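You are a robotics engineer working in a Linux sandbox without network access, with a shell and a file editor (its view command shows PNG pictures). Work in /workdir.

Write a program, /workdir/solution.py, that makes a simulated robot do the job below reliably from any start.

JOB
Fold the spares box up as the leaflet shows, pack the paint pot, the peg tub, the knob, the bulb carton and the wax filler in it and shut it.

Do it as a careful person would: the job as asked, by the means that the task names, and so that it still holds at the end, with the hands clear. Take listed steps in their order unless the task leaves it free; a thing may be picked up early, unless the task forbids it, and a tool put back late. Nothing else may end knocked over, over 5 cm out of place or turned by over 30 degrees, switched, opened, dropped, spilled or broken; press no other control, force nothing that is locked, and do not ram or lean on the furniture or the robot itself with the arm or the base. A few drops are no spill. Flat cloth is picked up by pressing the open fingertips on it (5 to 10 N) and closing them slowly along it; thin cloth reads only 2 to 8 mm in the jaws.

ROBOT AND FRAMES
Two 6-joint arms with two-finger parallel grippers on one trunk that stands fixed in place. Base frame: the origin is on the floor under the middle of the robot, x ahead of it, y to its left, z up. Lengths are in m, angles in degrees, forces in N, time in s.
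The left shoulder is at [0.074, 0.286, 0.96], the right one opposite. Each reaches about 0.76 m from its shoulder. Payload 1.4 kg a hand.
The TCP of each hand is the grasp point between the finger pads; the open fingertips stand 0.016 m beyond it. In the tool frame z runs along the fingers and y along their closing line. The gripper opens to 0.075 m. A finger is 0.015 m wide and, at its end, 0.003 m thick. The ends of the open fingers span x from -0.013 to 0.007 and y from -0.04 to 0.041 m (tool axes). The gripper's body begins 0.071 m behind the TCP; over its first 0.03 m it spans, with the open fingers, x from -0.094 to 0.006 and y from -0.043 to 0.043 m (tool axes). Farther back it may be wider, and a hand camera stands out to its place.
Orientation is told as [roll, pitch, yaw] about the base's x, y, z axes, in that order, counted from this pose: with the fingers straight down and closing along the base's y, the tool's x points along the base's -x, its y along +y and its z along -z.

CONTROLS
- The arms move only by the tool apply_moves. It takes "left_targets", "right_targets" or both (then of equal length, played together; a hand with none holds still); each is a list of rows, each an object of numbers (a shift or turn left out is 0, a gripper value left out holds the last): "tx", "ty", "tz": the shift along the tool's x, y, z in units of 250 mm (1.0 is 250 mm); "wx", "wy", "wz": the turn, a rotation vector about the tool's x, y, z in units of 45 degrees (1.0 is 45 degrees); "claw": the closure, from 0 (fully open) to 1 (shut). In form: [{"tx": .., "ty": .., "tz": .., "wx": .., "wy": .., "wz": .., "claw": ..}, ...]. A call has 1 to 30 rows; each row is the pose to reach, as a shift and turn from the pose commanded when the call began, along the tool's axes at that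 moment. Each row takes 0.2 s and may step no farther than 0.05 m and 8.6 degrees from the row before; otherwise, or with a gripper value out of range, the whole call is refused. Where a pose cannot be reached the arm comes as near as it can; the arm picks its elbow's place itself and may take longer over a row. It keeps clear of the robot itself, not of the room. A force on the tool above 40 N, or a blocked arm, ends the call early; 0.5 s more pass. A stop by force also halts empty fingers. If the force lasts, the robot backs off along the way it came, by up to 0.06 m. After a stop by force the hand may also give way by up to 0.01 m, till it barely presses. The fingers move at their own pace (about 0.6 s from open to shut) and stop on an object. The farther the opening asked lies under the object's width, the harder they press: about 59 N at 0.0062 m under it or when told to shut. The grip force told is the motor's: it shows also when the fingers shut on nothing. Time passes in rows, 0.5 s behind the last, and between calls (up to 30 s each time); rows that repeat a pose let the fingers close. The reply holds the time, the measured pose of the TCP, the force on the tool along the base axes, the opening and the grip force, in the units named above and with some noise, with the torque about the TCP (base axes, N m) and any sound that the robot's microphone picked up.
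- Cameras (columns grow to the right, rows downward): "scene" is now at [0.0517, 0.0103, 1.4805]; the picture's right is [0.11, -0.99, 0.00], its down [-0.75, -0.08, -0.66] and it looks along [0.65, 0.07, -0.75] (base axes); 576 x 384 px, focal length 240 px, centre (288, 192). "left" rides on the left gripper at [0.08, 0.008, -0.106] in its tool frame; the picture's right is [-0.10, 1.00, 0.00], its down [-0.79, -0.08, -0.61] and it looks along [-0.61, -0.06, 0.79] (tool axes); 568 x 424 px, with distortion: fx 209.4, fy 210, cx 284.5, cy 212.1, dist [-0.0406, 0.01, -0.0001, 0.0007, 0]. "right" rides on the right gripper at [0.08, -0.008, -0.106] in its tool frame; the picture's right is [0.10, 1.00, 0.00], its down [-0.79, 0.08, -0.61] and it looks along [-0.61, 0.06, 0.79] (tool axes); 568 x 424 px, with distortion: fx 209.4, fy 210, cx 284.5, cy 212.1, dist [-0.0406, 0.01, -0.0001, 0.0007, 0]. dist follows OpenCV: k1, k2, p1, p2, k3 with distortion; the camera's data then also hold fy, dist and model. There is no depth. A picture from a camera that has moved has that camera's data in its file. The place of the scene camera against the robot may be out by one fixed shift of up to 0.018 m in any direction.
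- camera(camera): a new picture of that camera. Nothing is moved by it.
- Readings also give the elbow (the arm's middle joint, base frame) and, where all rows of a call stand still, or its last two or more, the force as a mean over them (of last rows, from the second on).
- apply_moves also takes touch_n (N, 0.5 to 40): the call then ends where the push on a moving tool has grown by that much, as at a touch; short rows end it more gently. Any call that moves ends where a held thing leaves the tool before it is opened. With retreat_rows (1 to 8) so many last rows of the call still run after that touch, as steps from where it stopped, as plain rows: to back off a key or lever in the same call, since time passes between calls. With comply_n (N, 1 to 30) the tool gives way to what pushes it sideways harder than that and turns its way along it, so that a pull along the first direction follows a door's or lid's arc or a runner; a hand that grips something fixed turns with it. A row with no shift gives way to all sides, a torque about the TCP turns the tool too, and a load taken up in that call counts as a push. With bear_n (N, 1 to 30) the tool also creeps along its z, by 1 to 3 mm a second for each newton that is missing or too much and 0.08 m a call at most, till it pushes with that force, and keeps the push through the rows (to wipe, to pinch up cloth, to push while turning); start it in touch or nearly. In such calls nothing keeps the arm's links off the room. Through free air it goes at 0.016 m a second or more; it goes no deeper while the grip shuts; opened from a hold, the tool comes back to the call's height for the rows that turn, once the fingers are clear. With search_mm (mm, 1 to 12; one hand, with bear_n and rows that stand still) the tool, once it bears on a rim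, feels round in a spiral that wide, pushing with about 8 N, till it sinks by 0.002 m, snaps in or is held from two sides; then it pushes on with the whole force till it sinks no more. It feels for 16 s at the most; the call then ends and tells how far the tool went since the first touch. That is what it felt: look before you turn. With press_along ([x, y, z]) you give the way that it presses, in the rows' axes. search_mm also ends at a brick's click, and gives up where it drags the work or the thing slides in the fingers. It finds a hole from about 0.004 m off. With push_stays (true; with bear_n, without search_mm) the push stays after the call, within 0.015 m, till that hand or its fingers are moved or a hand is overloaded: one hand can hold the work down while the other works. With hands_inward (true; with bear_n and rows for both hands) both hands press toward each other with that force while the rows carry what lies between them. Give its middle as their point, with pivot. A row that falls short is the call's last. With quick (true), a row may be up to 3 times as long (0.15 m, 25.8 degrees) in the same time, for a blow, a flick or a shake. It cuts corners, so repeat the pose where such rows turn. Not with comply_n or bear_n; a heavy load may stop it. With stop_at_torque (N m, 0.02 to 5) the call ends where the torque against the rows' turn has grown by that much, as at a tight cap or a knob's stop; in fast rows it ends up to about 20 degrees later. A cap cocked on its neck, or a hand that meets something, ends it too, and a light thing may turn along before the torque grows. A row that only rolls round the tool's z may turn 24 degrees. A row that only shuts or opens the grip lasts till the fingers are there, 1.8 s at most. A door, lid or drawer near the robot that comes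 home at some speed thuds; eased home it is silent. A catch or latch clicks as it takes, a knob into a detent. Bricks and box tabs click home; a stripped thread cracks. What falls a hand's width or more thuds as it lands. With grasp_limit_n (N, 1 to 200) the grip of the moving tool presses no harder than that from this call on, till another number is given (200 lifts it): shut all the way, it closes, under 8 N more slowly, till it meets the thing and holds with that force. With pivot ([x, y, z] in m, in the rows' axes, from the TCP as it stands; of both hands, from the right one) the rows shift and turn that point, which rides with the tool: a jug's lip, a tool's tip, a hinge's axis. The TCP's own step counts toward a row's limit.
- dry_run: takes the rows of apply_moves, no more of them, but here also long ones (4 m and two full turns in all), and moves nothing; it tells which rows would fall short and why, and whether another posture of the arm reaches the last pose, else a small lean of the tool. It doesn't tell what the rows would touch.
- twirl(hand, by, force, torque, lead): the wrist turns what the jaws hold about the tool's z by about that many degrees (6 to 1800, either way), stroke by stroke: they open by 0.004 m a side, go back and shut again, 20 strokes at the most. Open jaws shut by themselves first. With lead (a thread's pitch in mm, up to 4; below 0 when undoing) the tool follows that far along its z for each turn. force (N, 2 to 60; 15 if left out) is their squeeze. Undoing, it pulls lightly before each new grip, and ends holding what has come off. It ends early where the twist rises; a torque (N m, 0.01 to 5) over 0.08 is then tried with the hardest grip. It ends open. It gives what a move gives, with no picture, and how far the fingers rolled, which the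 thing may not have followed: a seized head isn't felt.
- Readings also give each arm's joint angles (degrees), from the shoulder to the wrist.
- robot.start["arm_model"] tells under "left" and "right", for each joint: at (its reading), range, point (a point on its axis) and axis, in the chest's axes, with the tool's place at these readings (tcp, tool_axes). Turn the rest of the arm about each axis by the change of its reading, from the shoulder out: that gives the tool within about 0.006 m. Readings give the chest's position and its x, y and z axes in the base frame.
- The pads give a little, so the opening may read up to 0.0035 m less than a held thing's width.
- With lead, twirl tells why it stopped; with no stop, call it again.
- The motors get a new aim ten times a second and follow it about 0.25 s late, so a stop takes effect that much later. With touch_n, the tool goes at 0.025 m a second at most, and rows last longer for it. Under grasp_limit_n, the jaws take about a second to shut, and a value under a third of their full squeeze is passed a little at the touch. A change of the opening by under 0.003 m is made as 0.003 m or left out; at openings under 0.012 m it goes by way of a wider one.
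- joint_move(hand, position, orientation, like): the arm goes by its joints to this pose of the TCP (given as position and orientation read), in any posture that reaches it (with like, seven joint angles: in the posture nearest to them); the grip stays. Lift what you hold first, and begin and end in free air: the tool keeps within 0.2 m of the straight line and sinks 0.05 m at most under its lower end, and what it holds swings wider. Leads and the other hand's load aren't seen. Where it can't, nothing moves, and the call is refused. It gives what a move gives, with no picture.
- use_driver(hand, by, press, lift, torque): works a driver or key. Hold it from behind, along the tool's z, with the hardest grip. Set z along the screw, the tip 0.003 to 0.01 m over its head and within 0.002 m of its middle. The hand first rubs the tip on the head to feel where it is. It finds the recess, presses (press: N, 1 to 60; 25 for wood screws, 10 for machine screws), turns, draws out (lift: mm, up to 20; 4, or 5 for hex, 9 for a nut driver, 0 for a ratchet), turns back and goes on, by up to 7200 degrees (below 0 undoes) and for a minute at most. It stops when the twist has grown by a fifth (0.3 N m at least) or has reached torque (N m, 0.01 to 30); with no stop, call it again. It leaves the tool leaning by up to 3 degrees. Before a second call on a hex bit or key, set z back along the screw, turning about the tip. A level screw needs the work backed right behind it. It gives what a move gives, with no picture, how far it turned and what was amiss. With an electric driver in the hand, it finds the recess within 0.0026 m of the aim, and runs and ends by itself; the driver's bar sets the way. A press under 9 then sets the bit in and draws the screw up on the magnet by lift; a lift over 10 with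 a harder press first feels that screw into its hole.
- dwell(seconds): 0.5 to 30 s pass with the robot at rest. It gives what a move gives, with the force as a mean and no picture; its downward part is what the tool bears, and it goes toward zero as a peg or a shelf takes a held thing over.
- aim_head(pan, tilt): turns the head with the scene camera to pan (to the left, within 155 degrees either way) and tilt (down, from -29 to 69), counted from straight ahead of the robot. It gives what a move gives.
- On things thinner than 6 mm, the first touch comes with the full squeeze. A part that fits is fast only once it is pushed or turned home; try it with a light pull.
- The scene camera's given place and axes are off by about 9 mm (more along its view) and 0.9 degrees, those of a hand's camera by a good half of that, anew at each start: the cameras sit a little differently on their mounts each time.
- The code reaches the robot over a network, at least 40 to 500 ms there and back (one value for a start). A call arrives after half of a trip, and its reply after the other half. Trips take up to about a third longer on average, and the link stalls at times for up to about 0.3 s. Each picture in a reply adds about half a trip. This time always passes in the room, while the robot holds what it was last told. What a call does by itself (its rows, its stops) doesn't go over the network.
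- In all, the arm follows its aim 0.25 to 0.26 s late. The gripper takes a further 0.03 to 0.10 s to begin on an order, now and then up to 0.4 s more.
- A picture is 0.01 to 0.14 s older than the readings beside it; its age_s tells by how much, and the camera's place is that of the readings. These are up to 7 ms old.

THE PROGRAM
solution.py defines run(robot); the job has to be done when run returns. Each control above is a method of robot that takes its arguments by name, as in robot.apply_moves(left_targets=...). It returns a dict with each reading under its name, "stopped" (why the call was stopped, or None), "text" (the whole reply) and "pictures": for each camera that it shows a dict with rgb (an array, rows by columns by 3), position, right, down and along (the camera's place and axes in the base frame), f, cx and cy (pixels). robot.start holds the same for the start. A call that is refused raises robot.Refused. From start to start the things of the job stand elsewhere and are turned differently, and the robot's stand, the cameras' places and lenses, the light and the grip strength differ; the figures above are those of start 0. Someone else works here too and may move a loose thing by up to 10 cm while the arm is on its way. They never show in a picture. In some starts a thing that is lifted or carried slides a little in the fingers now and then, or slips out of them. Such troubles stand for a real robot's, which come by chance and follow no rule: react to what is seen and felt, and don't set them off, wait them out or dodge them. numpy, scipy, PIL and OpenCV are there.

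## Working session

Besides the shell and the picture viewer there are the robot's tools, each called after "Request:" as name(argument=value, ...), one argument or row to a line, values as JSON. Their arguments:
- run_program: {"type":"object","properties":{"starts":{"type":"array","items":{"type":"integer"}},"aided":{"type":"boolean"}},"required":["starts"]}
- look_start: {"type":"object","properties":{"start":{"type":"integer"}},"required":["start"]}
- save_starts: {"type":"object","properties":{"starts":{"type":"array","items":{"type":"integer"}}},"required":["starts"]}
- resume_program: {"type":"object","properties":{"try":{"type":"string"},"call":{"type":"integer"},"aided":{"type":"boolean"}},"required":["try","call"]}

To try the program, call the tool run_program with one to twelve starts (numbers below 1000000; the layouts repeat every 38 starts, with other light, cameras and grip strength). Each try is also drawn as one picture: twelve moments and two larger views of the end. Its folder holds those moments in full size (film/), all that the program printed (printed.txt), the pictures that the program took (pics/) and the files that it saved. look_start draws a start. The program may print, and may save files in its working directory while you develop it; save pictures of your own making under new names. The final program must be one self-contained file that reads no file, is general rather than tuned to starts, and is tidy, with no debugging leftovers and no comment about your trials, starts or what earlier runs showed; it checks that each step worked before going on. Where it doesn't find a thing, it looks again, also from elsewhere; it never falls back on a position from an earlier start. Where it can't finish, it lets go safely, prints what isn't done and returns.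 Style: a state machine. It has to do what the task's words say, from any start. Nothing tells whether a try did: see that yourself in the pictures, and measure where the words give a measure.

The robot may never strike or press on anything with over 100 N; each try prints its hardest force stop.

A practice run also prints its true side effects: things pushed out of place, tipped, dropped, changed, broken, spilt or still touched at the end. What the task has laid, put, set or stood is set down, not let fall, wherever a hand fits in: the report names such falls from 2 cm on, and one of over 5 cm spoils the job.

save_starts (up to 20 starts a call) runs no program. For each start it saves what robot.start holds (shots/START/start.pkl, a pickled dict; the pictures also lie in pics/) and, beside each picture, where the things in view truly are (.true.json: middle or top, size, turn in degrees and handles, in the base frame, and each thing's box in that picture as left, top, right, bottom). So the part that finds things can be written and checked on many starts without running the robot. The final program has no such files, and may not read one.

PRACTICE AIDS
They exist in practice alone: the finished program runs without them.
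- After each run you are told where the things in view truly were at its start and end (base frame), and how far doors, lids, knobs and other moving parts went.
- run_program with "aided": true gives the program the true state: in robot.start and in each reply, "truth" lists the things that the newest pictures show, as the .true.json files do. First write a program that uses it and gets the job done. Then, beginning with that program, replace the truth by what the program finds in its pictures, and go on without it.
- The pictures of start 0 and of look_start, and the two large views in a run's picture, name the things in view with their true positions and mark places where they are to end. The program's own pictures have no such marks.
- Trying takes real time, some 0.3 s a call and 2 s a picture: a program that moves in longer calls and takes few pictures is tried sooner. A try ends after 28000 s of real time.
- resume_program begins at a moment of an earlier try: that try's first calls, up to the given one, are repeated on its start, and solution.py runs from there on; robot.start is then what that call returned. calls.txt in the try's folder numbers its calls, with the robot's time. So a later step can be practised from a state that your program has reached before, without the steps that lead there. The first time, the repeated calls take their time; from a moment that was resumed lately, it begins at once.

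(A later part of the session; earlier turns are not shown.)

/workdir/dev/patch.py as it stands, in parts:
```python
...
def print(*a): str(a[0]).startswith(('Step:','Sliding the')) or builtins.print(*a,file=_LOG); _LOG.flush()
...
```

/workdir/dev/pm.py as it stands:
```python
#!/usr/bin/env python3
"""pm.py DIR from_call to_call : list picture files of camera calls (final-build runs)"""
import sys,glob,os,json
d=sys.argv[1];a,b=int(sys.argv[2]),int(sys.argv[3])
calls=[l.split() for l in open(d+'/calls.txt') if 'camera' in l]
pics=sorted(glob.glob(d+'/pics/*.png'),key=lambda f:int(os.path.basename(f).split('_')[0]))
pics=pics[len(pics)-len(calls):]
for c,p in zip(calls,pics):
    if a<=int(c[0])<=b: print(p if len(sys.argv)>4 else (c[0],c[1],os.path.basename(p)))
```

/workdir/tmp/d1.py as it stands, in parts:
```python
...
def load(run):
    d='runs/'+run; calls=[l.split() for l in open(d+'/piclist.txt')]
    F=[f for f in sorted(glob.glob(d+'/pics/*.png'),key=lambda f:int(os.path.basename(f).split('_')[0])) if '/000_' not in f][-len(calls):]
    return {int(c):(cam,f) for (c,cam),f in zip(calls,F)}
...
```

View /workdir/runs/110_start278/film.png

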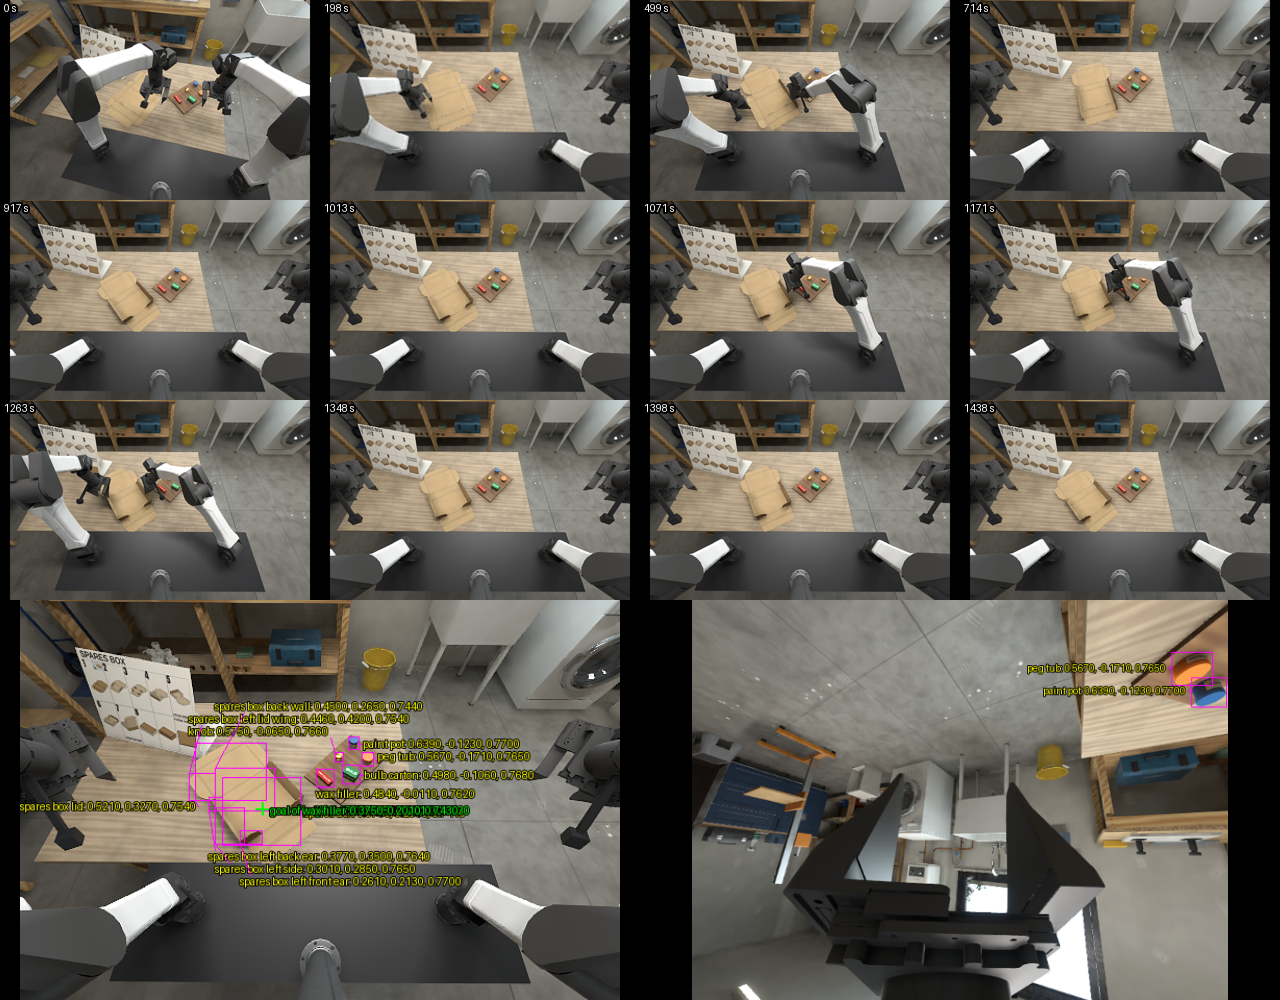

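```bash
cd /workdir; cat src/5b_packplan.py; sed -n 195,252p src/6_folds.py; grep -n "def swing" -A48 src/4_rig.py; grep -n "def route" -A42 src/5_plan.py
```

```text
# ---------------------------------------------------------------------------------------------
# Planning the packing
# ---------------------------------------------------------------------------------------------

HOLDS = list(itertools.product((10, 0, 20, -15, 30, 38, 45, 52), (0, 10, -10)))  # pitch and lean
HEADINGS = np.arange(-180, 180, 15.0)
OVER_WALL = 0.075  # how high a spare's underside is carried
INSIDE = np.array([[-0.048, -0.088], [0.066, 0.088]])  # where spares are put
FREE = np.array([[-0.057, -0.098, -1], [0.09, 0.098, 0.053]])  # what the shut lid leaves free
Transfer = collections.namedtuple('Transfer', 'worth room side heading hold goal')


def reach_into_box(do, side, pitch, heading):
    """What packing asks of the box's place: a hand gets to each spare's slot."""
    for spare in SPARES.values():
        pose = shift(*spare.slot) @ turn(Z, heading * spare.round) @ spare.hold(pitch, 0)
        do.move(side, [raised(pose, OVER_WALL), pose])


def in_the_way(packed):
    """The spares in the box that would keep the lid, its flap or its wings from going home."""
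    hulls = {name: carry(pose, SPARES[name].hull) for name, pose in packed.items()}
    return [name for name, hull in hulls.items() if ((hull < FREE[0]) | (hull > FREE[1])).any()]


def free_slots(name, taken):
    """Free poses for a spare in the box frame, the nearest to its slot first, and their costs."""
    spare = SPARES[name]
    offsets = grid(span(-0.1, 0.1, 0.005), span(-0.16, 0.16, 0.01), (0, 90))
    costs = abs(offsets) @ [0.1, 0.1, 5e-5 + spare.round]
    poses = raised(placed(*(offsets + [*spare.slot, 0]).T), CARD)
    hull = carry(poses, spare.hull)
    free = ((hull[..., :2] > INSIDE[0]) & (hull[..., :2] < INSIDE[1])).all((-1, -2)) & (costs < 1)
    for other, pose in taken.items():
        free[free] = SPARES[other].clearance(pose, hull[free], 0) > 0.006
    order = np.flatnonzero(free)[costs[free].argsort()]
    return poses[order], costs[order]


class PackPlan:
    """How one spare gets from where it stands into the box, or else to a handier spot."""

    def __init__(self, planner, box, packed, name):
        self.planner, self.box, self.name, self.spare = planner, box, name, SPARES[name]
        self.packed = {other: pose for other, pose in packed.items() if other != name}
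        self.room = copy.copy(planner.room)
        self.room.spares = self.room.spares | {other: box.pose @ packed[other] for other in packed}
        self.start = self.room.spares.pop(name)
        self.holds = np.array([self.spare.hold(*hold) for hold in HOLDS])
        self.hold_costs = abs(np.array(HOLDS) - [10, 0]) @ [1e-4, 4e-4]

    def hand_room(self, side, poses, gap):
        """The room of a hand that comes down to each pose; fingers need less than the rest."""
        room = self.planner.arms[side].reach(np.stack([poses, raised(poses, OVER_WALL)]))[1].min(0)
        alive, hand = room > 0, hand_balls(gap)
        middles, radii = carry(poses[alive], hand[:, :3]), hand[:, 3]
        fingers = np.arange(len(hand)) < 2 * len(FINGER_BALLS)
        middles[..., fingers, 2] = np.maximum(middles[..., fingers, 2], 0.018) + 0.004
        body = self.planner.arm_room(side, poses[alive], parked_pose(-side), HAND_BALLS)
        off_table = (middles[..., 2] - radii)[..., ~fingers].min(-1)
        radii = radii - 0.008 * fingers
        room[alive] = np.min([room[alive], body, off_table, self.box.clearance(middles, radii),
                              self.room.clearance(middles, radii)], 0)
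        return np.minimum(room, AMPLE - 0.008)

    def slots(self):
        """Poses in the box that leave room for the spares to come, and their costs."""
        def leaves_room(pose):
            taken = self.packed | {self.name: pose}
            for name in sorted(SPARES.keys() - taken.keys(), key=lambda name: -SPARES[name].length):
                poses = free_slots(name, taken)[0]
                if not len(poses):
                    return False
                taken[name] = poses[0]
            return True

        poses, costs = free_slots(self.name, self.packed)
        some = [k for k in range(len(poses)) if k < 3 or k % (1 + len(poses) // 14) == 0]
        some = [k for k in some if leaves_room(poses[k])] or some
        return self.box.pose @ poses[some], costs[some]

    def spots(self, side):
        """Free poses on the table from which this arm can pack, and their costs."""
        points = MAP_POINTS[54:130:6, ::6].reshape(-1, 3)
        free = Room.read(np.minimum(self.room.on_table - 0.02, self.room.to_board), points)
        free = np.minimum(free, 1.6 * self.room.clearance(points[:, None] + 0.03 * Z, np.zeros(1)))
        far = norm(points - self.planner.arms[side].foot * [1, 1, 0], axis=1)
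        carried = norm(points - self.start[:3, 3], axis=1)
        costs = 0.15 * np.maximum(abs(far - 0.37) - 0.05, 0) + 0.01 * carried
        beside = self.box.beside(carry(inv(self.box.pose), points))
        costs[(free < 0.047) | (beside < BESIDE_LID + 0.015)] = 1
        order = costs.argsort()[:16:2]
        return shift(*points[order].T), costs[order]

    def best(self, side, goals, costs, headings):
        """The best transfer by this arm to one of these poses, turned by one of these headings."""
        def ease(poses):
            return 0.01 * self.planner.arms[side].reach(poses @ self.holds[0])[1][:, None]

        starts = self.start @ turn(Z, HEADINGS)
        askew = abs(wrap(HEADINGS, 180)) * (not self.spare.round)
        picks = self.hand_room(side, starts[:, None] @ self.holds, self.spare.gap)
        pick_worth = picks - np.where(askew > 46, 1, 2e-4 * askew)[:, None] + ease(starts)
        holds = np.argsort(self.hold_costs - pick_worth.max(0))[:8]
        goals = (goals[:, None] @ turn(Z, headings)).reshape(-1, 4, 4)
        lays = self.hand_room(side, goals[:, None] @ self.holds[holds], self.spare.width + 0.012)
        lay_worth = lays - np.repeat(costs, len(headings))[:, None] + ease(goals)
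        plans = []
        for column, hold in enumerate(holds):
            pick, lay = pick_worth[:, hold].argmax(), lay_worth[:, column].argmax()
            room = min(picks[pick, hold], lays[lay, column])
            worth = pick_worth[pick, hold] + lay_worth[lay, column] + room - self.hold_costs[hold]
            plans.append(Transfer(worth, room, side, HEADINGS[pick], self.holds[hold], goals[lay]))
        return max(plans, key=lambda plan: plan.worth)

    def into_box(self, side):
        slots = self.slots()
        if not len(slots[0]):
            raise Setback('there is no room left in the box')
        return self.best(side, *slots, HEADINGS if self.spare.round else np.array([0.0, 180.0]))

    def nearer(self, side, packer):
        return self.best(side, *self.spots(packer), HEADINGS)


def next_transfer(planner, box, packed, packer, tries):
    """The spare to move next and how: straight into the box if any can go there with ease."""
    def rank(name):
        return tries[name] // 2, norm(plans[name].start[:2, 3] - planner.arms[packer].foot[:2])

    plans = {name: PackPlan(planner, box, packed, name)
             for name in in_the_way(packed) or planner.room.spares}
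    names, options = sorted(plans, key=rank), []
    for direct in (True, False):
        for name, side in itertools.product(names, (packer, -packer)):
            transfer = plans[name].into_box(side) if direct else plans[name].nearer(side, packer)
            if direct or norm((transfer.goal - plans[name].start)[:2, 3]) > 0.08:
                options.append((name, transfer))
                if transfer.room > ENOUGH and transfer.worth > 2.5 * ENOUGH:
                    return options[-1]
    return max(options, key=lambda option: option[1].worth)



def fold_side(do, side, pitch, along, helper_pitch, helper_along):
    name = f'{SIDE_NAME[side]} side'
    scoop = partial(scoop_pose, name, 42, pitch, 0.03, along=along)
    grip = partial(flap_grip, name, pitch=pitch, along=along)
    if do.angle(name) < CREASED:
        by_wall = do.angle(f'{SIDE_NAME[-side]} side') > 50
        start = start_side_by_wall if by_wall else start_side_by_edge
        start(do, side, min(pitch - 5, 20), helper_pitch, helper_along)
        do.expect({name: 13})
        if by_wall:  # the box can be slid by that wall, so the rest may be done elsewhere
            return
    do.reach(side, scoop(0.062, 0.05), 0.03)
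    pinned = shift(helper_along) @ pin_pose(-side, 0.0, min(helper_pitch + 5, 35))
    pin(do, -side, pinned, 10)
    do.look(side)
    do.move(side, [scoop(0.06, 0.014)])
    floor = do.table_offset(side, scoop(0.06, 0.003)) + 0.003
    skim = np.interp(do.angle(name), (8, 18), (0.002, 0.006))
    floor += do.skim(side, [scoop(out, floor + skim)
                            for out in (0.06, 0.059, 0.054, 0.049, 0.044, 0.038)])
    path = ((0.028, 0.009), (0.02, 0.022), (0.012, 0.034), (0.006, 0.02))
    do.move(side, [scoop(out, floor + height) for out, height in path], step=0.008)
    do.move(side, [grip(48)])
    do.grip(side, ONE_CARD)
    unpin(do, -side, pinned)
    do.leave(-side)
    twist_up(do, side, name, grip, 48, FLAPS[name].over)


def fold_ear(do, side, end, pitch, helper_pitch):
    """Twist an ear in while the other hand holds the opposite wall. The jaws start askew to it.
    Its own wall is leant out for that, unless this would prise the locked front wall open."""
    name, wall = f'{SIDE_NAME[side]} {end} ear', f'{SIDE_NAME[side]} side'
    way = -1 if end == 'front' else 1

    def grip(wall_angle, angle, jaw_angle):
        panel = Box(np.eye(4), {wall: wall_angle, name: angle}).frame(name)
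        askew_by = turn(Y, -way * (jaw_angle - angle))
        return (panel @ shift(way * (EAR_X + 0.022), side * 0.13, CARD / 2) @ askew_by
                @ turn(X, -90 * side) @ turn(Z, 90 - 90 * way) @ leaning(side, 0, pitch))

    take_side_wall(do, -side, helper_pitch)
    first, upright = do.angle(name), 87 if do.box.is_locked(wall) else 76
    jaws = max(45, first)
    do.reach(side, backed(grip(do.angle(wall), first, jaws), 0.05), 0.07)
    do.look(side)
    do.move(side, [grip(do.angle(wall), first, jaws)])
    do.move(side, [grip(upright + 1, first + (jaws - first) / 3, jaws)], 0.0)
    do.grip(side, ONE_CARD)
    do.move(side, [grip(upright, angle, angle) for angle in span(jaws, 140)])
    do.wait(SET_TIME)
    do.move(side, [grip(upright, angle, angle) for angle in span(140, 85)])
    do.expect({name: 80})
    let_go(do, side, grip(upright, 85, 85))
    let_go(do, -side, standing_wall_grip(do, -side, helper_pitch))


144:    def swing(self, side, route, gap=None):
145-        """Move through a list of joint angles, evenly in the joints."""
146-        arm, dense = self.arms[side], []
147-        for start, end in zip([arm.solve(self.commanded[side])[0]] + route[:-1], route):
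148-            fine = arm.links(np.linspace(start, end, 11))[-1]
149-            changes = np.array([vector_from(change) for change in inv(fine[:-1]) @ fine[1:]])
150-            count = 10 * max(norm(changes[:, :3], axis=1).max() / 0.04,
151-                             np.degrees(norm(changes[:, 3:], axis=1).max()) / ROW_TURN)
152-            dense += list(np.linspace(start, end, int(count) + 2)[1:])
153-        stopped = self.send({side: arm.links(np.array(dense + dense[-1:]))[-1]}, gap)
154-        if stopped:
155-            raise Setback(f'the {arm.name} arm was stopped: {stopped}')
156-        self.resync(side, 0.3)
157-
158-    def jaws(self, side, gap, force=200):
159-        self.send({side: [self.commanded[side]]}, gap, grasp_limit_n=force)
160-        return self.gap(side)
161-
162-    def wait(self, seconds):
163-        self.note(self.robot.dwell(seconds=seconds))
164-
165-    def aim_head(self, pan):
166-        self.note(self.robot.aim_head(pan=pan, tilt=HEAD_TILT))
167-
168-    def camera_pose(self, side, joints):
169-        arm = self.arms[side]
170-        return arm.true_pose(joints) @ self.camera_seats[side] @ arm.mount
171-
172-    def picture(self, side=None):
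173-        """A picture from a hand's camera, or from the scene camera."""
174-        name = self.arms[side].name if side else 'scene'
175-        data = self.robot.camera(camera=name)['pictures'][name]
176-        if side:
177-            joints = self.arms[side].solve(told_pose(data) @ inv(self.camera_seats[side]))[0]
178-            picture = Picture(data, self.camera_pose(side, joints), joints)
179-            hand = self.arms[side].true_pose(joints)
180-            for way in (1, -1):
181-                finger = (FINGER_HULL + Y * self.gap(side) / 2) * [1, way, 1]
182-                picture.fingers |= picture.silhouette(carry(hand, finger))
183-        else:
184-            picture = Picture(data, told_pose(data) @ self.scene_error)
185-        return picture.set_colours(self.colours[side]) if side in self.colours else picture
186-
187-
188-# ---------------------------------------------------------------------------------------------
189-# Calibration: the flat blank serves as the target
190-# ---------------------------------------------------------------------------------------------
191-
192-FIXED_CREASES = [1e-3] * (len(BLANK.names) - 1)
296:    def route(self, side, start, goal, other_joints, box, load=NO_LOAD):
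297-        """Joint angles that lead an arm from start to goal, clear of everything."""
298-        arm = self.arms[side]
299-        other = self.arms[-side].balls(other_joints)
300-        hand = np.vstack([hand_balls(FULL_GAP), load])
301-
302-        def room(joints):
303-            balls = arm.balls(joints)
304-            middles = carry(arm.true_pose(joints), hand[:, :3])
305-            return np.min([trunk_clearance(*balls), ball_clearance(*balls, *other),
306-                           self.room.from_tall(*balls), self.room.clearance(middles, hand[:, 3]),
307-                           box.clearance(middles, hand[:, 3]),
308-                           (middles[..., 2] - hand[:, 3]).min(-1)], 0)
309-
310-        def via(pose):
311-            return np.clip(arm.reach(pose)[0], JOINT_RANGE[0] + 4, JOINT_RANGE[1] - 4)
312-
313-        ends = [[[]] + [[via(shift(x, 0, z) @ arm.true_pose(end))]
314-                        for x, z in ((0, 0.05), (0, 0.11), (0.04, 0.17))] for end in (start, goal)]
315-        middles = [[], [via(raised(watching_pose(side), 0.04))]]
316-        routes = [first + middle + last + [goal]
317-                  for first, middle, last in itertools.product(ends[0], middles, ends[1])]
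318-        routes.sort(key=lambda route: abs(np.diff([start] + route, axis=0))[:, :5].sum())
319-        at_ends, rated = room(np.array([start, goal])), []
320-        for route in routes:
321-            joints = np.vstack([np.linspace(a, b, 14) for a, b in zip([start] + route, route)])
322-            places = arm.links(joints)[-1][:, :3, 3]
323-            from_ends = norm(places - places[[0, -1], None], axis=-1)
324-            wanted = np.minimum((at_ends[:, None] - 0.003 + 0.1 * from_ends).min(0), 0.025)
325-            rated.append((room(joints) - wanted).min())
326-            if rated[-1] >= 0:
327-                break
328-        return routes[int(np.argmax(rated))]
329-
330-
```

```bash
cd /workdir; cat dev/mont.py | head -20; sed -n 395,440p runs/110_start278/calls.txt | cut -c1-200; python3 dev/pm.py runs/110_start278 395 470; grep -n "def take_side_wall" -B14 -A14 src/6_folds.py; grep -n "^ONE_CARD\|ONE_CARD =" src/*.py
```

```text
import sys, cv2, numpy as np
def mont(files,out,cols=3,scale=1.0,flip=True,crop=None):
    ims=[]
    for f in files:
        a=cv2.imread(f)
        if flip and 'scene' not in f and 'film' not in f: a=a[::-1,::-1]
        if crop and (('scene' in f)==(len(crop)>4)): a=a[crop[1]:crop[3],crop[0]:crop[2]]
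        a=cv2.resize(a,None,fx=scale,fy=scale,interpolation=cv2.INTER_CUBIC if scale>1 else cv2.INTER_AREA)
        cv2.putText(a,f.split('/')[-1][:-4],(3,12),cv2.FONT_HERSHEY_SIMPLEX,0.45,(0,255,255),1)
        ims.append(a)
    H=max(i.shape[0] for i in ims);W=max(i.shape[1] for i in ims)
    rows=(len(ims)+cols-1)//cols
    M=np.zeros((H*rows,W*cols,3),np.uint8)
    for k,i in enumerate(ims): M[k//cols*H:k//cols*H+i.shape[0],k%cols*W:k%cols*W+i.shape[1]]=i
    cv2.imwrite(out,M)
if __name__=='__main__':
    import argparse
    ap=argparse.ArgumentParser();ap.add_argument('files',nargs='+');ap.add_argument('-o',default='/workdir/tmp/a.png');ap.add_argument('-c',type=int,default=3);ap.add_argument('-s',type=float,default=1);ap.add_argument('-k',default=None)
    a=ap.parse_args();mont(a.files,a.o,a.c,a.s,crop=a.k and list(map(int,a.k.split(','))))
395 929.7 s apply_moves
396 929.8 s camera
397 930.0 s camera
398 931.5 s apply_moves
399 932.3 s apply_moves
400 933.1 s apply_moves
401 934.0 s apply_moves
402 934.8 s apply_moves
403 935.9 s apply_moves
404 937.1 s apply_moves
405 939.5 s apply_moves
406 942.0 s apply_moves
407 944.3 s apply_moves
408 949.4 s apply_moves
409 953.1 s apply_moves
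410 956.8 s apply_moves
411 956.9 s camera
412 960.4 s apply_moves
413 960.6 s camera
414 964.3 s apply_moves
415 964.4 s camera
416 972.8 s apply_moves
417 973.0 s camera
418 973.2 s camera
419 974.6 s apply_moves
420 975.8 s apply_moves
421 978.3 s apply_moves
422 978.4 s camera
423 978.6 s camera
424 980.0 s apply_moves
425 980.9 s apply_moves
426 981.7 s apply_moves
427 982.7 s apply_moves
428 983.5 s apply_moves
429 984.5 s apply_moves
430 985.6 s apply_moves
431 988.0 s apply_moves
432 990.5 s apply_moves
433 992.8 s apply_moves
434 997.8 s apply_moves
435 1001.5 s apply_moves
436 1005.1 s apply_moves
437 1005.3 s camera
438 1009.0 s apply_moves
439 1009.2 s camera
440 1012.9 s apply_moves
('396', '929.8', '429_left.png')
('397', '930.0', '430_scene.png')
('411', '956.9', '444_right.png')
('413', '960.6', '446_left.png')
('415', '964.4', '448_scene.png')
('417', '973.0', '450_right.png')
('418', '973.2', '451_scene.png')
('422', '978.4', '455_left.png')
('423', '978.6', '456_scene.png')
('437', '1005.3', '470_right.png')
('439', '1009.2', '472_left.png')
('441', '1013.0', '474_scene.png')
('443', '1021.7', '476_right.png')
('444', '1021.9', '477_scene.png')
('448', '1027.2', '481_left.png')
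('449', '1027.4', '482_scene.png')
('463', '1055.1', '496_right.png')
('465', '1058.7', '498_left.png')
('467', '1062.6', '500_scene.png')
('469', '1071.2', '502_right.png')
('470', '1071.4', '503_scene.png')
64-
65-
66-def take(do, side, pose, gap, reads):
67-    """Come down over a wall, check on the way that the box still lies there, and grip it."""
68-    do.reach(side, backed(pose, 0.055), gap)
69-    do.look(side)
70-    do.move(side, [pose], gap)
71-    do.grip(side, reads)
72-
73-
74-def standing_wall_grip(do, side, pitch):
75-    return wall_grip(side, do.angle(f'{SIDE_NAME[side]} side'), pitch)
76-
77-
78:def take_side_wall(do, side, pitch):
79-    take(do, side, standing_wall_grip(do, side, pitch), 0.04, ONE_CARD)
80-
81-
82-def let_go(do, side, pose, gap=0.025):
83-    do.jaws(side, gap)
84-    do.move(side, [backed(pose, 0.055)])
85-    do.leave(side)
86-
87-
88-def pin_pose(side, y, pitch):
89-    return shift(0, y, CARD) @ leaning(side, 20, pitch)
90-
91-
92-def pin(do, side, pose, force):
src/6_folds.py:11:ONE_CARD, DOUBLE_WALL = (0.001, 0.006), (0.005, 0.013)  # what the jaws read on them
```

```bash
cd /workdir; grep -n "grasp_limit\|dwell" runs/110_start299/calls.txt | tail -30 | cut -c1-160; sed -n 100,143p src/4_rig.py; tail -3 runs/110_start299/calls.txt
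```

```text
99:99 219.5 s dwell
127:127 270.2 s dwell
165:165 360.3 s dwell
218:218 482.6 s dwell
241:241 531.4 s dwell
284:284 631.7 s dwell
327:327 734.6 s dwell
386:386 876.5 s dwell
423:423 967.1 s dwell
531:531 1192.3 s dwell
578:578 1300.9 s dwell
624:624 1401.3 s dwell
641:641 1442.2 s dwell
691:691 1540.2 s dwell
761:761 1679.9 s dwell
885:885 1899.6 s dwell
951:951 1987.5 s dwell
966:966 2023.2 s dwell
970:970 2036.2 s dwell
                       for side, poses in parts.items()}
            try:
                self.note(self.robot.apply_moves(**targets, **options))
            except self.robot.Refused as refusal:
                raise Setback(f'a move was refused: {refusal}') from None
            stopped = self.reading['stopped']
            self.commanded |= {side: poses[-1] for side, poses in parts.items()}
            for side, name in SIDE_NAME.items():
                if (f'{name} hand out of reach' in self.reading['text']
                        or stopped and (side in parts or f'{name} hand' in stopped)):
                    self.resync(side)
            shortfalls = re.findall(r'short by ([\d.]+) m', self.reading['text'])
            if stopped or any(float(shortfall) > 0.012 for shortfall in shortfalls):
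                return stopped or 'out of reach'
        return None

    def move(self, side, poses, gap=None, step=0.02):
        """Move the fingertips through these poses along straight lines."""
        self.move_together({side: poses}, gap, step)

    def move_together(self, paths, gap=None, step=0.02):
        dense = {side: [self.aim(side)] for side in paths}
        for poses in zip(*paths.values()):
            legs = [(rows, rows[-1], pose) for rows, pose in zip(dense.values(), poses)]
            count = max(rows_needed(start, end, step) for _, start, end in legs)
            for rows, start, end in legs:
                rows += [between(start, end, (k + 1) / count) for k in range(count)]
        for side, rows in dense.items():
            arm = self.arms[side]
            dense[side] = arm.links(np.array([arm.nearest_joints(row) for row in rows[1:]]))[-1]
        stopped = self.send(dense, gap)
        if stopped and not self.false_alarm(stopped, gap):
            raise Setback(f'a move was stopped: {stopped}')
        if stopped:
            nearest = norm(np.array(paths[side]) - self.pose(side), axis=(1, 2)).argmin()
            self.move_together({side: poses[nearest:] for side, poses in paths.items()}, gap, step)

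    def false_alarm(self, stopped, gap):
        """Whether the robot has taken card that yields between the jaws for a lost load."""
        side = LEFT if 'left hand' in stopped else RIGHT
        unloaded = gap is not None or self.asked_gaps[side] > 0
        on_card = self.grips(side) and self.gap(side) < 0.013
        return 'held thing' in stopped and (unloaded or on_card)

977 2049.5 s camera
978 2053.1 s apply_moves
979 2053.1 s camera
```

```bash
cd /workdir; P=runs/110_start278/pics; python3 dev/mont.py $P/429_left.png $P/446_left.png $P/455_left.png $P/481_left.png $P/456_scene.png $P/450_right.png -c 3; F=$(python3 dev/pm.py runs/110_start299 735 775 f | grep -v scene | head -9); echo $F; python3 dev/mont.py $F -c 3 -s 0.7 -o tmp/b.png; sed -n 745,763p runs/110_start299/calls.txt
```

```text
runs/110_start299/pics/771_left.png runs/110_start299/pics/782_right.png runs/110_start299/pics/784_left.png runs/110_start299/pics/788_left.png runs/110_start299/pics/790_left.png runs/110_start299/pics/803_right.png runs/110_start299/pics/805_left.png runs/110_start299/pics/809_right.png
745 1646.2 s apply_moves
746 1650.4 s apply_moves
747 1650.5 s camera
748 1653.9 s apply_moves
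749 1653.9 s camera
750 1657.5 s apply_moves
751 1657.6 s camera
752 1664.7 s apply_moves
753 1664.8 s camera
754 1666.2 s apply_moves
755 1666.2 s camera
756 1667.6 s apply_moves
757 1669.4 s apply_moves
758 1672.2 s apply_moves
759 1673.7 s apply_moves
760 1678.4 s apply_moves
761 1679.9 s dwell
762 1680.7 s apply_moves
763 1681.5 s apply_moves
```

View /workdir/tmp/a.png

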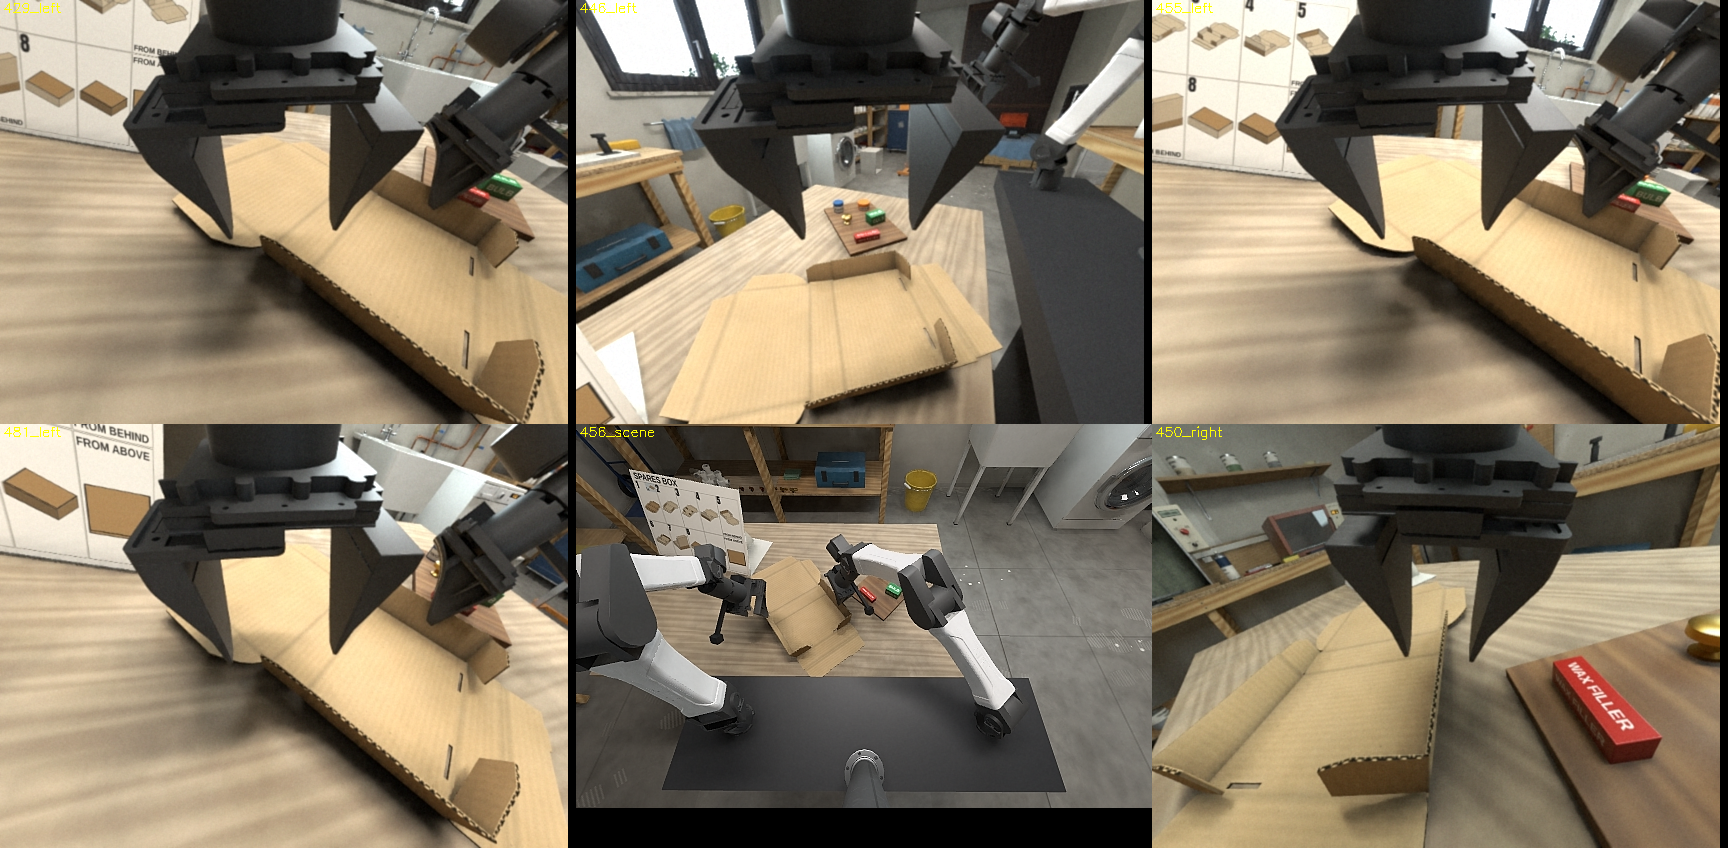

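View /workdir/tmp/b.png

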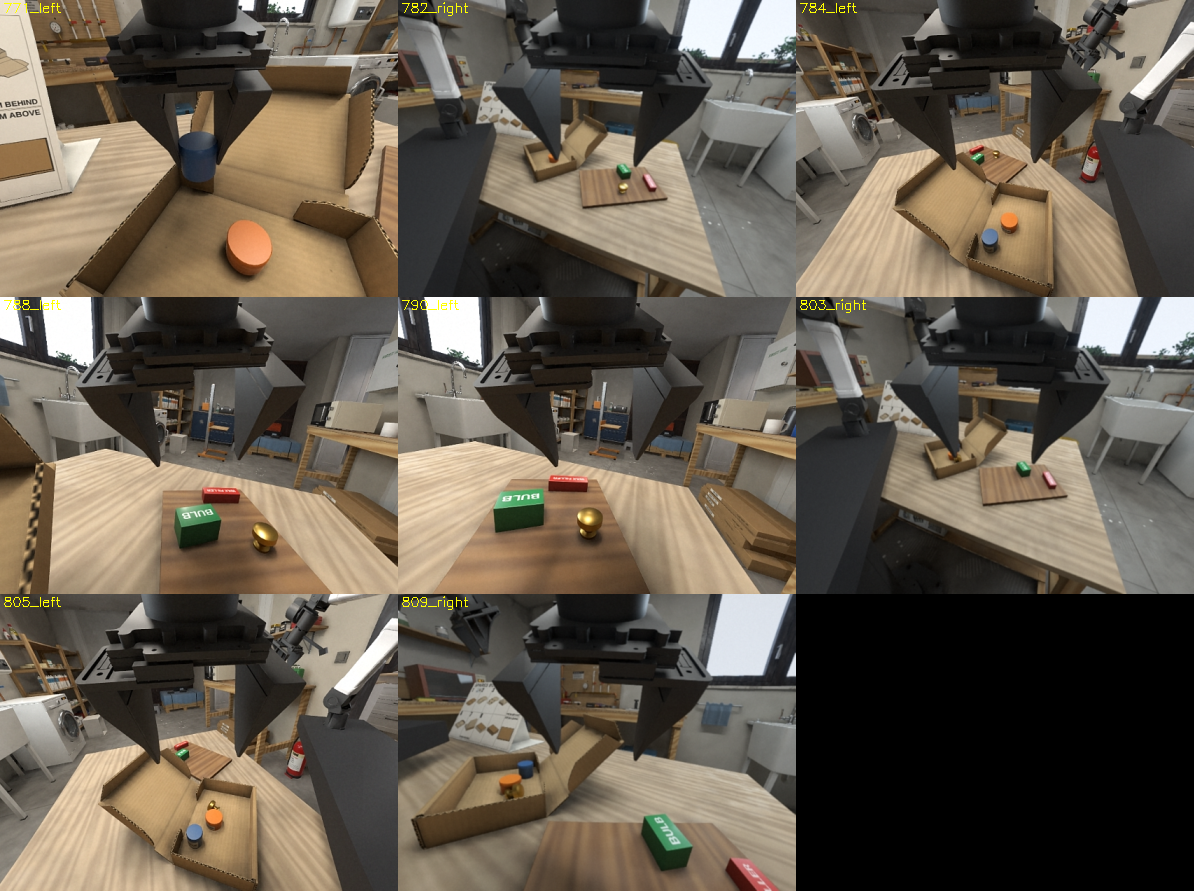

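```bash
cd /workdir; for f in runs/{09[5-9],10[0-9],110}_*/{printed,log}.txt; do [ -s $f ] && awk -v f=$f '/^Step: |^== /{s=$0} /held thing left|jaws missed/{print f, substr(s,1,60), "|", substr($0,1,70)}' $f; done 2>/dev/null | grep -i "knob\|pot\|tub\|bulb\|wax" | cut -c1-190 | tail -40
cat > tmp/s11.py <<'E'
import glob,pickle,numpy as np
v=[]
for d in sorted(glob.glob('/workdir/runs/09[7-9]*')+glob.glob('/workdir/runs/10[0-7]*')):
    try: L=pickle.load(open(d+'/looks.pkl','rb'))
    except Exception: continue
    for l in L:
        a=l['after'][1]
        if l['kind']=='inspect' and min(a['left side'],a['right side'])>55 and min(a['left back ear'],a['right back ear'])<15:
            v.append((a['back wall'],l['truth'][1].get('back wall',np.nan),d[-12:]))
a=np.array([x[0] for x in v]); print(len(a),np.percentile(a,[1,10,50,90,99,100]),(a>4).mean(),(a>5).mean()); print([(round(x[0],1),round(x[1],1),x[2]) for x in v if x[0]>4 or x[1]>2.5])
E
timeout 60 python3 tmp/s11.py; sed -n 92,106p src/6_folds.py
```

```text
runs/097_start76/log.txt == pack #633 t=1349 | Setback: the jaws missed the knob.
runs/106_start210/printed.txt Step: bulb carton. | Setback: the jaws missed the bulb carton.
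runs/106_start210/printed.txt Step: wax filler. | Setback: the jaws missed the wax filler.
runs/106_start216/printed.txt Step: bulb carton. | Setback: the right arm was stopped: stopped in row 1 (right hand): the
runs/106_start220/printed.txt Step: wax filler. | Setback: the jaws missed the wax filler.
runs/106_start222/printed.txt Step: paint pot. | Setback: the jaws missed the paint pot.
runs/104_start171/log.txt == pack #730 t=1459 | Setback: the jaws missed the peg tub.
runs/104_start173/log.txt == pack #712 t=1620 | Setback: the jaws missed the wax filler.
runs/104_start174/log.txt == pack #773 t=1806 | Setback: the jaws missed the wax filler.
runs/104_start177/log.txt == pack #742 t=1571 | Setback: the jaws missed the peg tub.
runs/104_start177/log.txt == pack #803 t=1696 | Setback: the jaws missed the paint pot.
runs/104_start177/log.txt == pack #1086 t=2299 | Setback: the jaws missed the peg tub.
runs/105_start177/log.txt == pack #746 t=1571 | Setback: the jaws missed the peg tub.
runs/107_start195/log.txt == pack #745 t=1693 | Setback: the jaws missed the wax filler.
runs/107_start271/log.txt == pack #803 t=1867 | Setback: the jaws missed the wax filler.
runs/110_start275/printed.txt Step: knob. | Setback: a move was stopped: stopped in row 5 (left hand): the held th
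runs/110_start290/printed.txt Step: knob. | Setback: the jaws missed the knob.
runs/110_start290/printed.txt Step: knob. | Setback: a move was stopped: stopped in row 4 (right hand): the held t
runs/110_start293/printed.txt Step: paint pot. | Setback: the jaws missed the paint pot.
runs/110_start296/printed.txt Step: wax filler. | Setback: the jaws missed the wax filler.
runs/110_start299/printed.txt Step: knob. | Setback: the left arm was stopped: stopped in row 14 (left hand): the 
runs/110_start302/printed.txt Step: bulb carton. | Setback: the jaws missed the bulb carton.
206 [1.57274147 2.37783369 3.56319368 4.60636799 5.31482664 5.37271778] 0.28640776699029125 0.043689320388349516
[(np.float64(3.6), 3.4, '097_start110'), (np.float64(4.4), 3.7, '097_start110'), (np.float64(4.8), 4.0, '097_start110'), (np.float64(4.8), 4.1, '097_start110'), (np.float64(4.8), 4.2, '097_start110'), (np.float64(4.7), 4.1, '097_start110'), (np.float64(3.8), 3.3, '/097_start76'), (np.float64(3.6), 3.5, '/097_start76'), (np.float64(3.9), 3.6, '/097_start76'), (np.float64(4.4), 3.6, '/097_start76'), (np.float64(3.3), 2.7, '/097_start77'), (np.float64(3.8), 2.9, '/097_start77'), (np.float64(3.6), 3.0, '/097_start77'), (np.float64(3.9), 3.0, '/097_start77'), (np.float64(3.5), 3.0, '/097_start77'), (np.float64(3.1), 2.9, '/097_start80'), (np.float64(3.8), 3.0, '/097_start80'), (np.float64(4.2), 3.2, '/097_start80'), (np.float64(4.3), 3.3, '/097_start80'), (np.float64(3.1), 2.8, '/097_start87'), (np.float64(3.3), 3.2, '/097_start87'), (np.float64(3.6), 3.3, '/097_start87'), (np.float64(3.7), 3.3, '/097_start87'), (np.float64(3.3), 3.2, '/097_start87'), (np.float64(3.2), 3.0, '/097_start87'), (np.float64(3.6), 3.2, '/097_start87'), (np.float64(4.3), nan, '/097_start89'), (np.float64(4.5), 2.3, '/097_start89'),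 (np.float64(4.6), 2.6, '/097_start89'), (np.float64(3.7), 3.9, '101_start128'), (np.float64(4.4), 4.4, '101_start128'), (np.float64(5.0), nan, '101_start128'), (np.float64(4.9), 4.9, '101_start128'), (np.float64(4.5), 4.9, '101_start128'), (np.float64(4.1), nan, '104_start168'), (np.float64(4.3), nan, '104_start168'), (np.float64(4.1), nan, '104_start171'), (np.float64(4.1), nan, '104_start171'), (np.float64(4.0), nan, '104_start174'), (np.float64(4.0), nan, '104_start177'), (np.float64(4.5), nan, '104_start179'), (np.float64(5.3), nan, '104_start179'), (np.float64(5.4), nan, '104_start179'), (np.float64(4.1), nan, '104_start180'), (np.float64(4.1), nan, '104_start180'), (np.float64(4.4), nan, '104_start180'), (np.float64(4.1), nan, '104_start180'), (np.float64(4.3), nan, '104_start180'), (np.float64(4.5), nan, '104_start180'), (np.float64(4.6), nan, '104_start181'), (np.float64(4.2), nan, '104_start183'), (np.float64(3.5), 2.8, '107_start195'), (np.float64(4.7), 3.5, '107_start195'), (np.float64(4.5), 3.1, '107_start195'), (np.float64(5.0), 3.5, '107_start195'), (np.float64(5.1), 3.5, '107_start195'), (np.float64(4.8), 3.5, '107_start195'), (np.float64(3.7), 2.7, '107_start228'), (np.float64(3.3), 2.7, '107_start231'), (np.float64(4.0), 2.7, '107_start231'), (np.float64(3.8), 2.7, '107_start231'), (np.float64(4.6), 3.2, '107_start231'), (np.float64(4.3), 3.2, '107_start231'), (np.float64(3.7), 3.9, '107_start233'), (np.float64(4.4), 4.3, '107_start233'), (np.float64(4.7), 4.4, '107_start233'), (np.float64(4.8), 4.5, '107_start233'), (np.float64(4.1), 4.1, '107_start233'), (np.float64(4.9), 4.4, '107_start233'), (np.float64(4.2), 4.5, '107_start233'), (np.float64(4.1), 4.5, '107_start233'), (np.float64(4.2), 1.7, '107_start258'), (np.float64(4.4), 1.5, '107_start258'),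 (np.float64(4.3), 2.0, '107_start258'), (np.float64(4.2), 2.1, '107_start258'), (np.float64(4.3), 2.1, '107_start258'), (np.float64(5.1), 2.1, '107_start261'), (np.float64(5.2), 2.1, '107_start261'), (np.float64(5.0), 2.1, '107_start261'), (np.float64(5.3), 2.0, '107_start261'), (np.float64(5.3), 2.0, '107_start261'), (np.float64(4.5), 1.6, '107_start261'), (np.float64(4.4), 1.9, '107_start264'), (np.float64(4.2), 1.8, '107_start264')]
def pin(do, side, pose, force):
    """Hold the card down with closed fingers."""
    do.reach(side, backed(pose, 0.06), 0.0)
    do.look(side)
    do.move(side, [raised(pose, 0.01)])
    do.press(side, pose, force)


def unpin(do, side, pose):
    do.move(side, [pose], step=0.008)
    do.move(side, [backed(pose, 0.07)])


def pad_on_edge(side, along, pitch, lean=6, twist=15):
    """Open jaws over one side of the flat blank, the outer finger's pad against its edge. The
```

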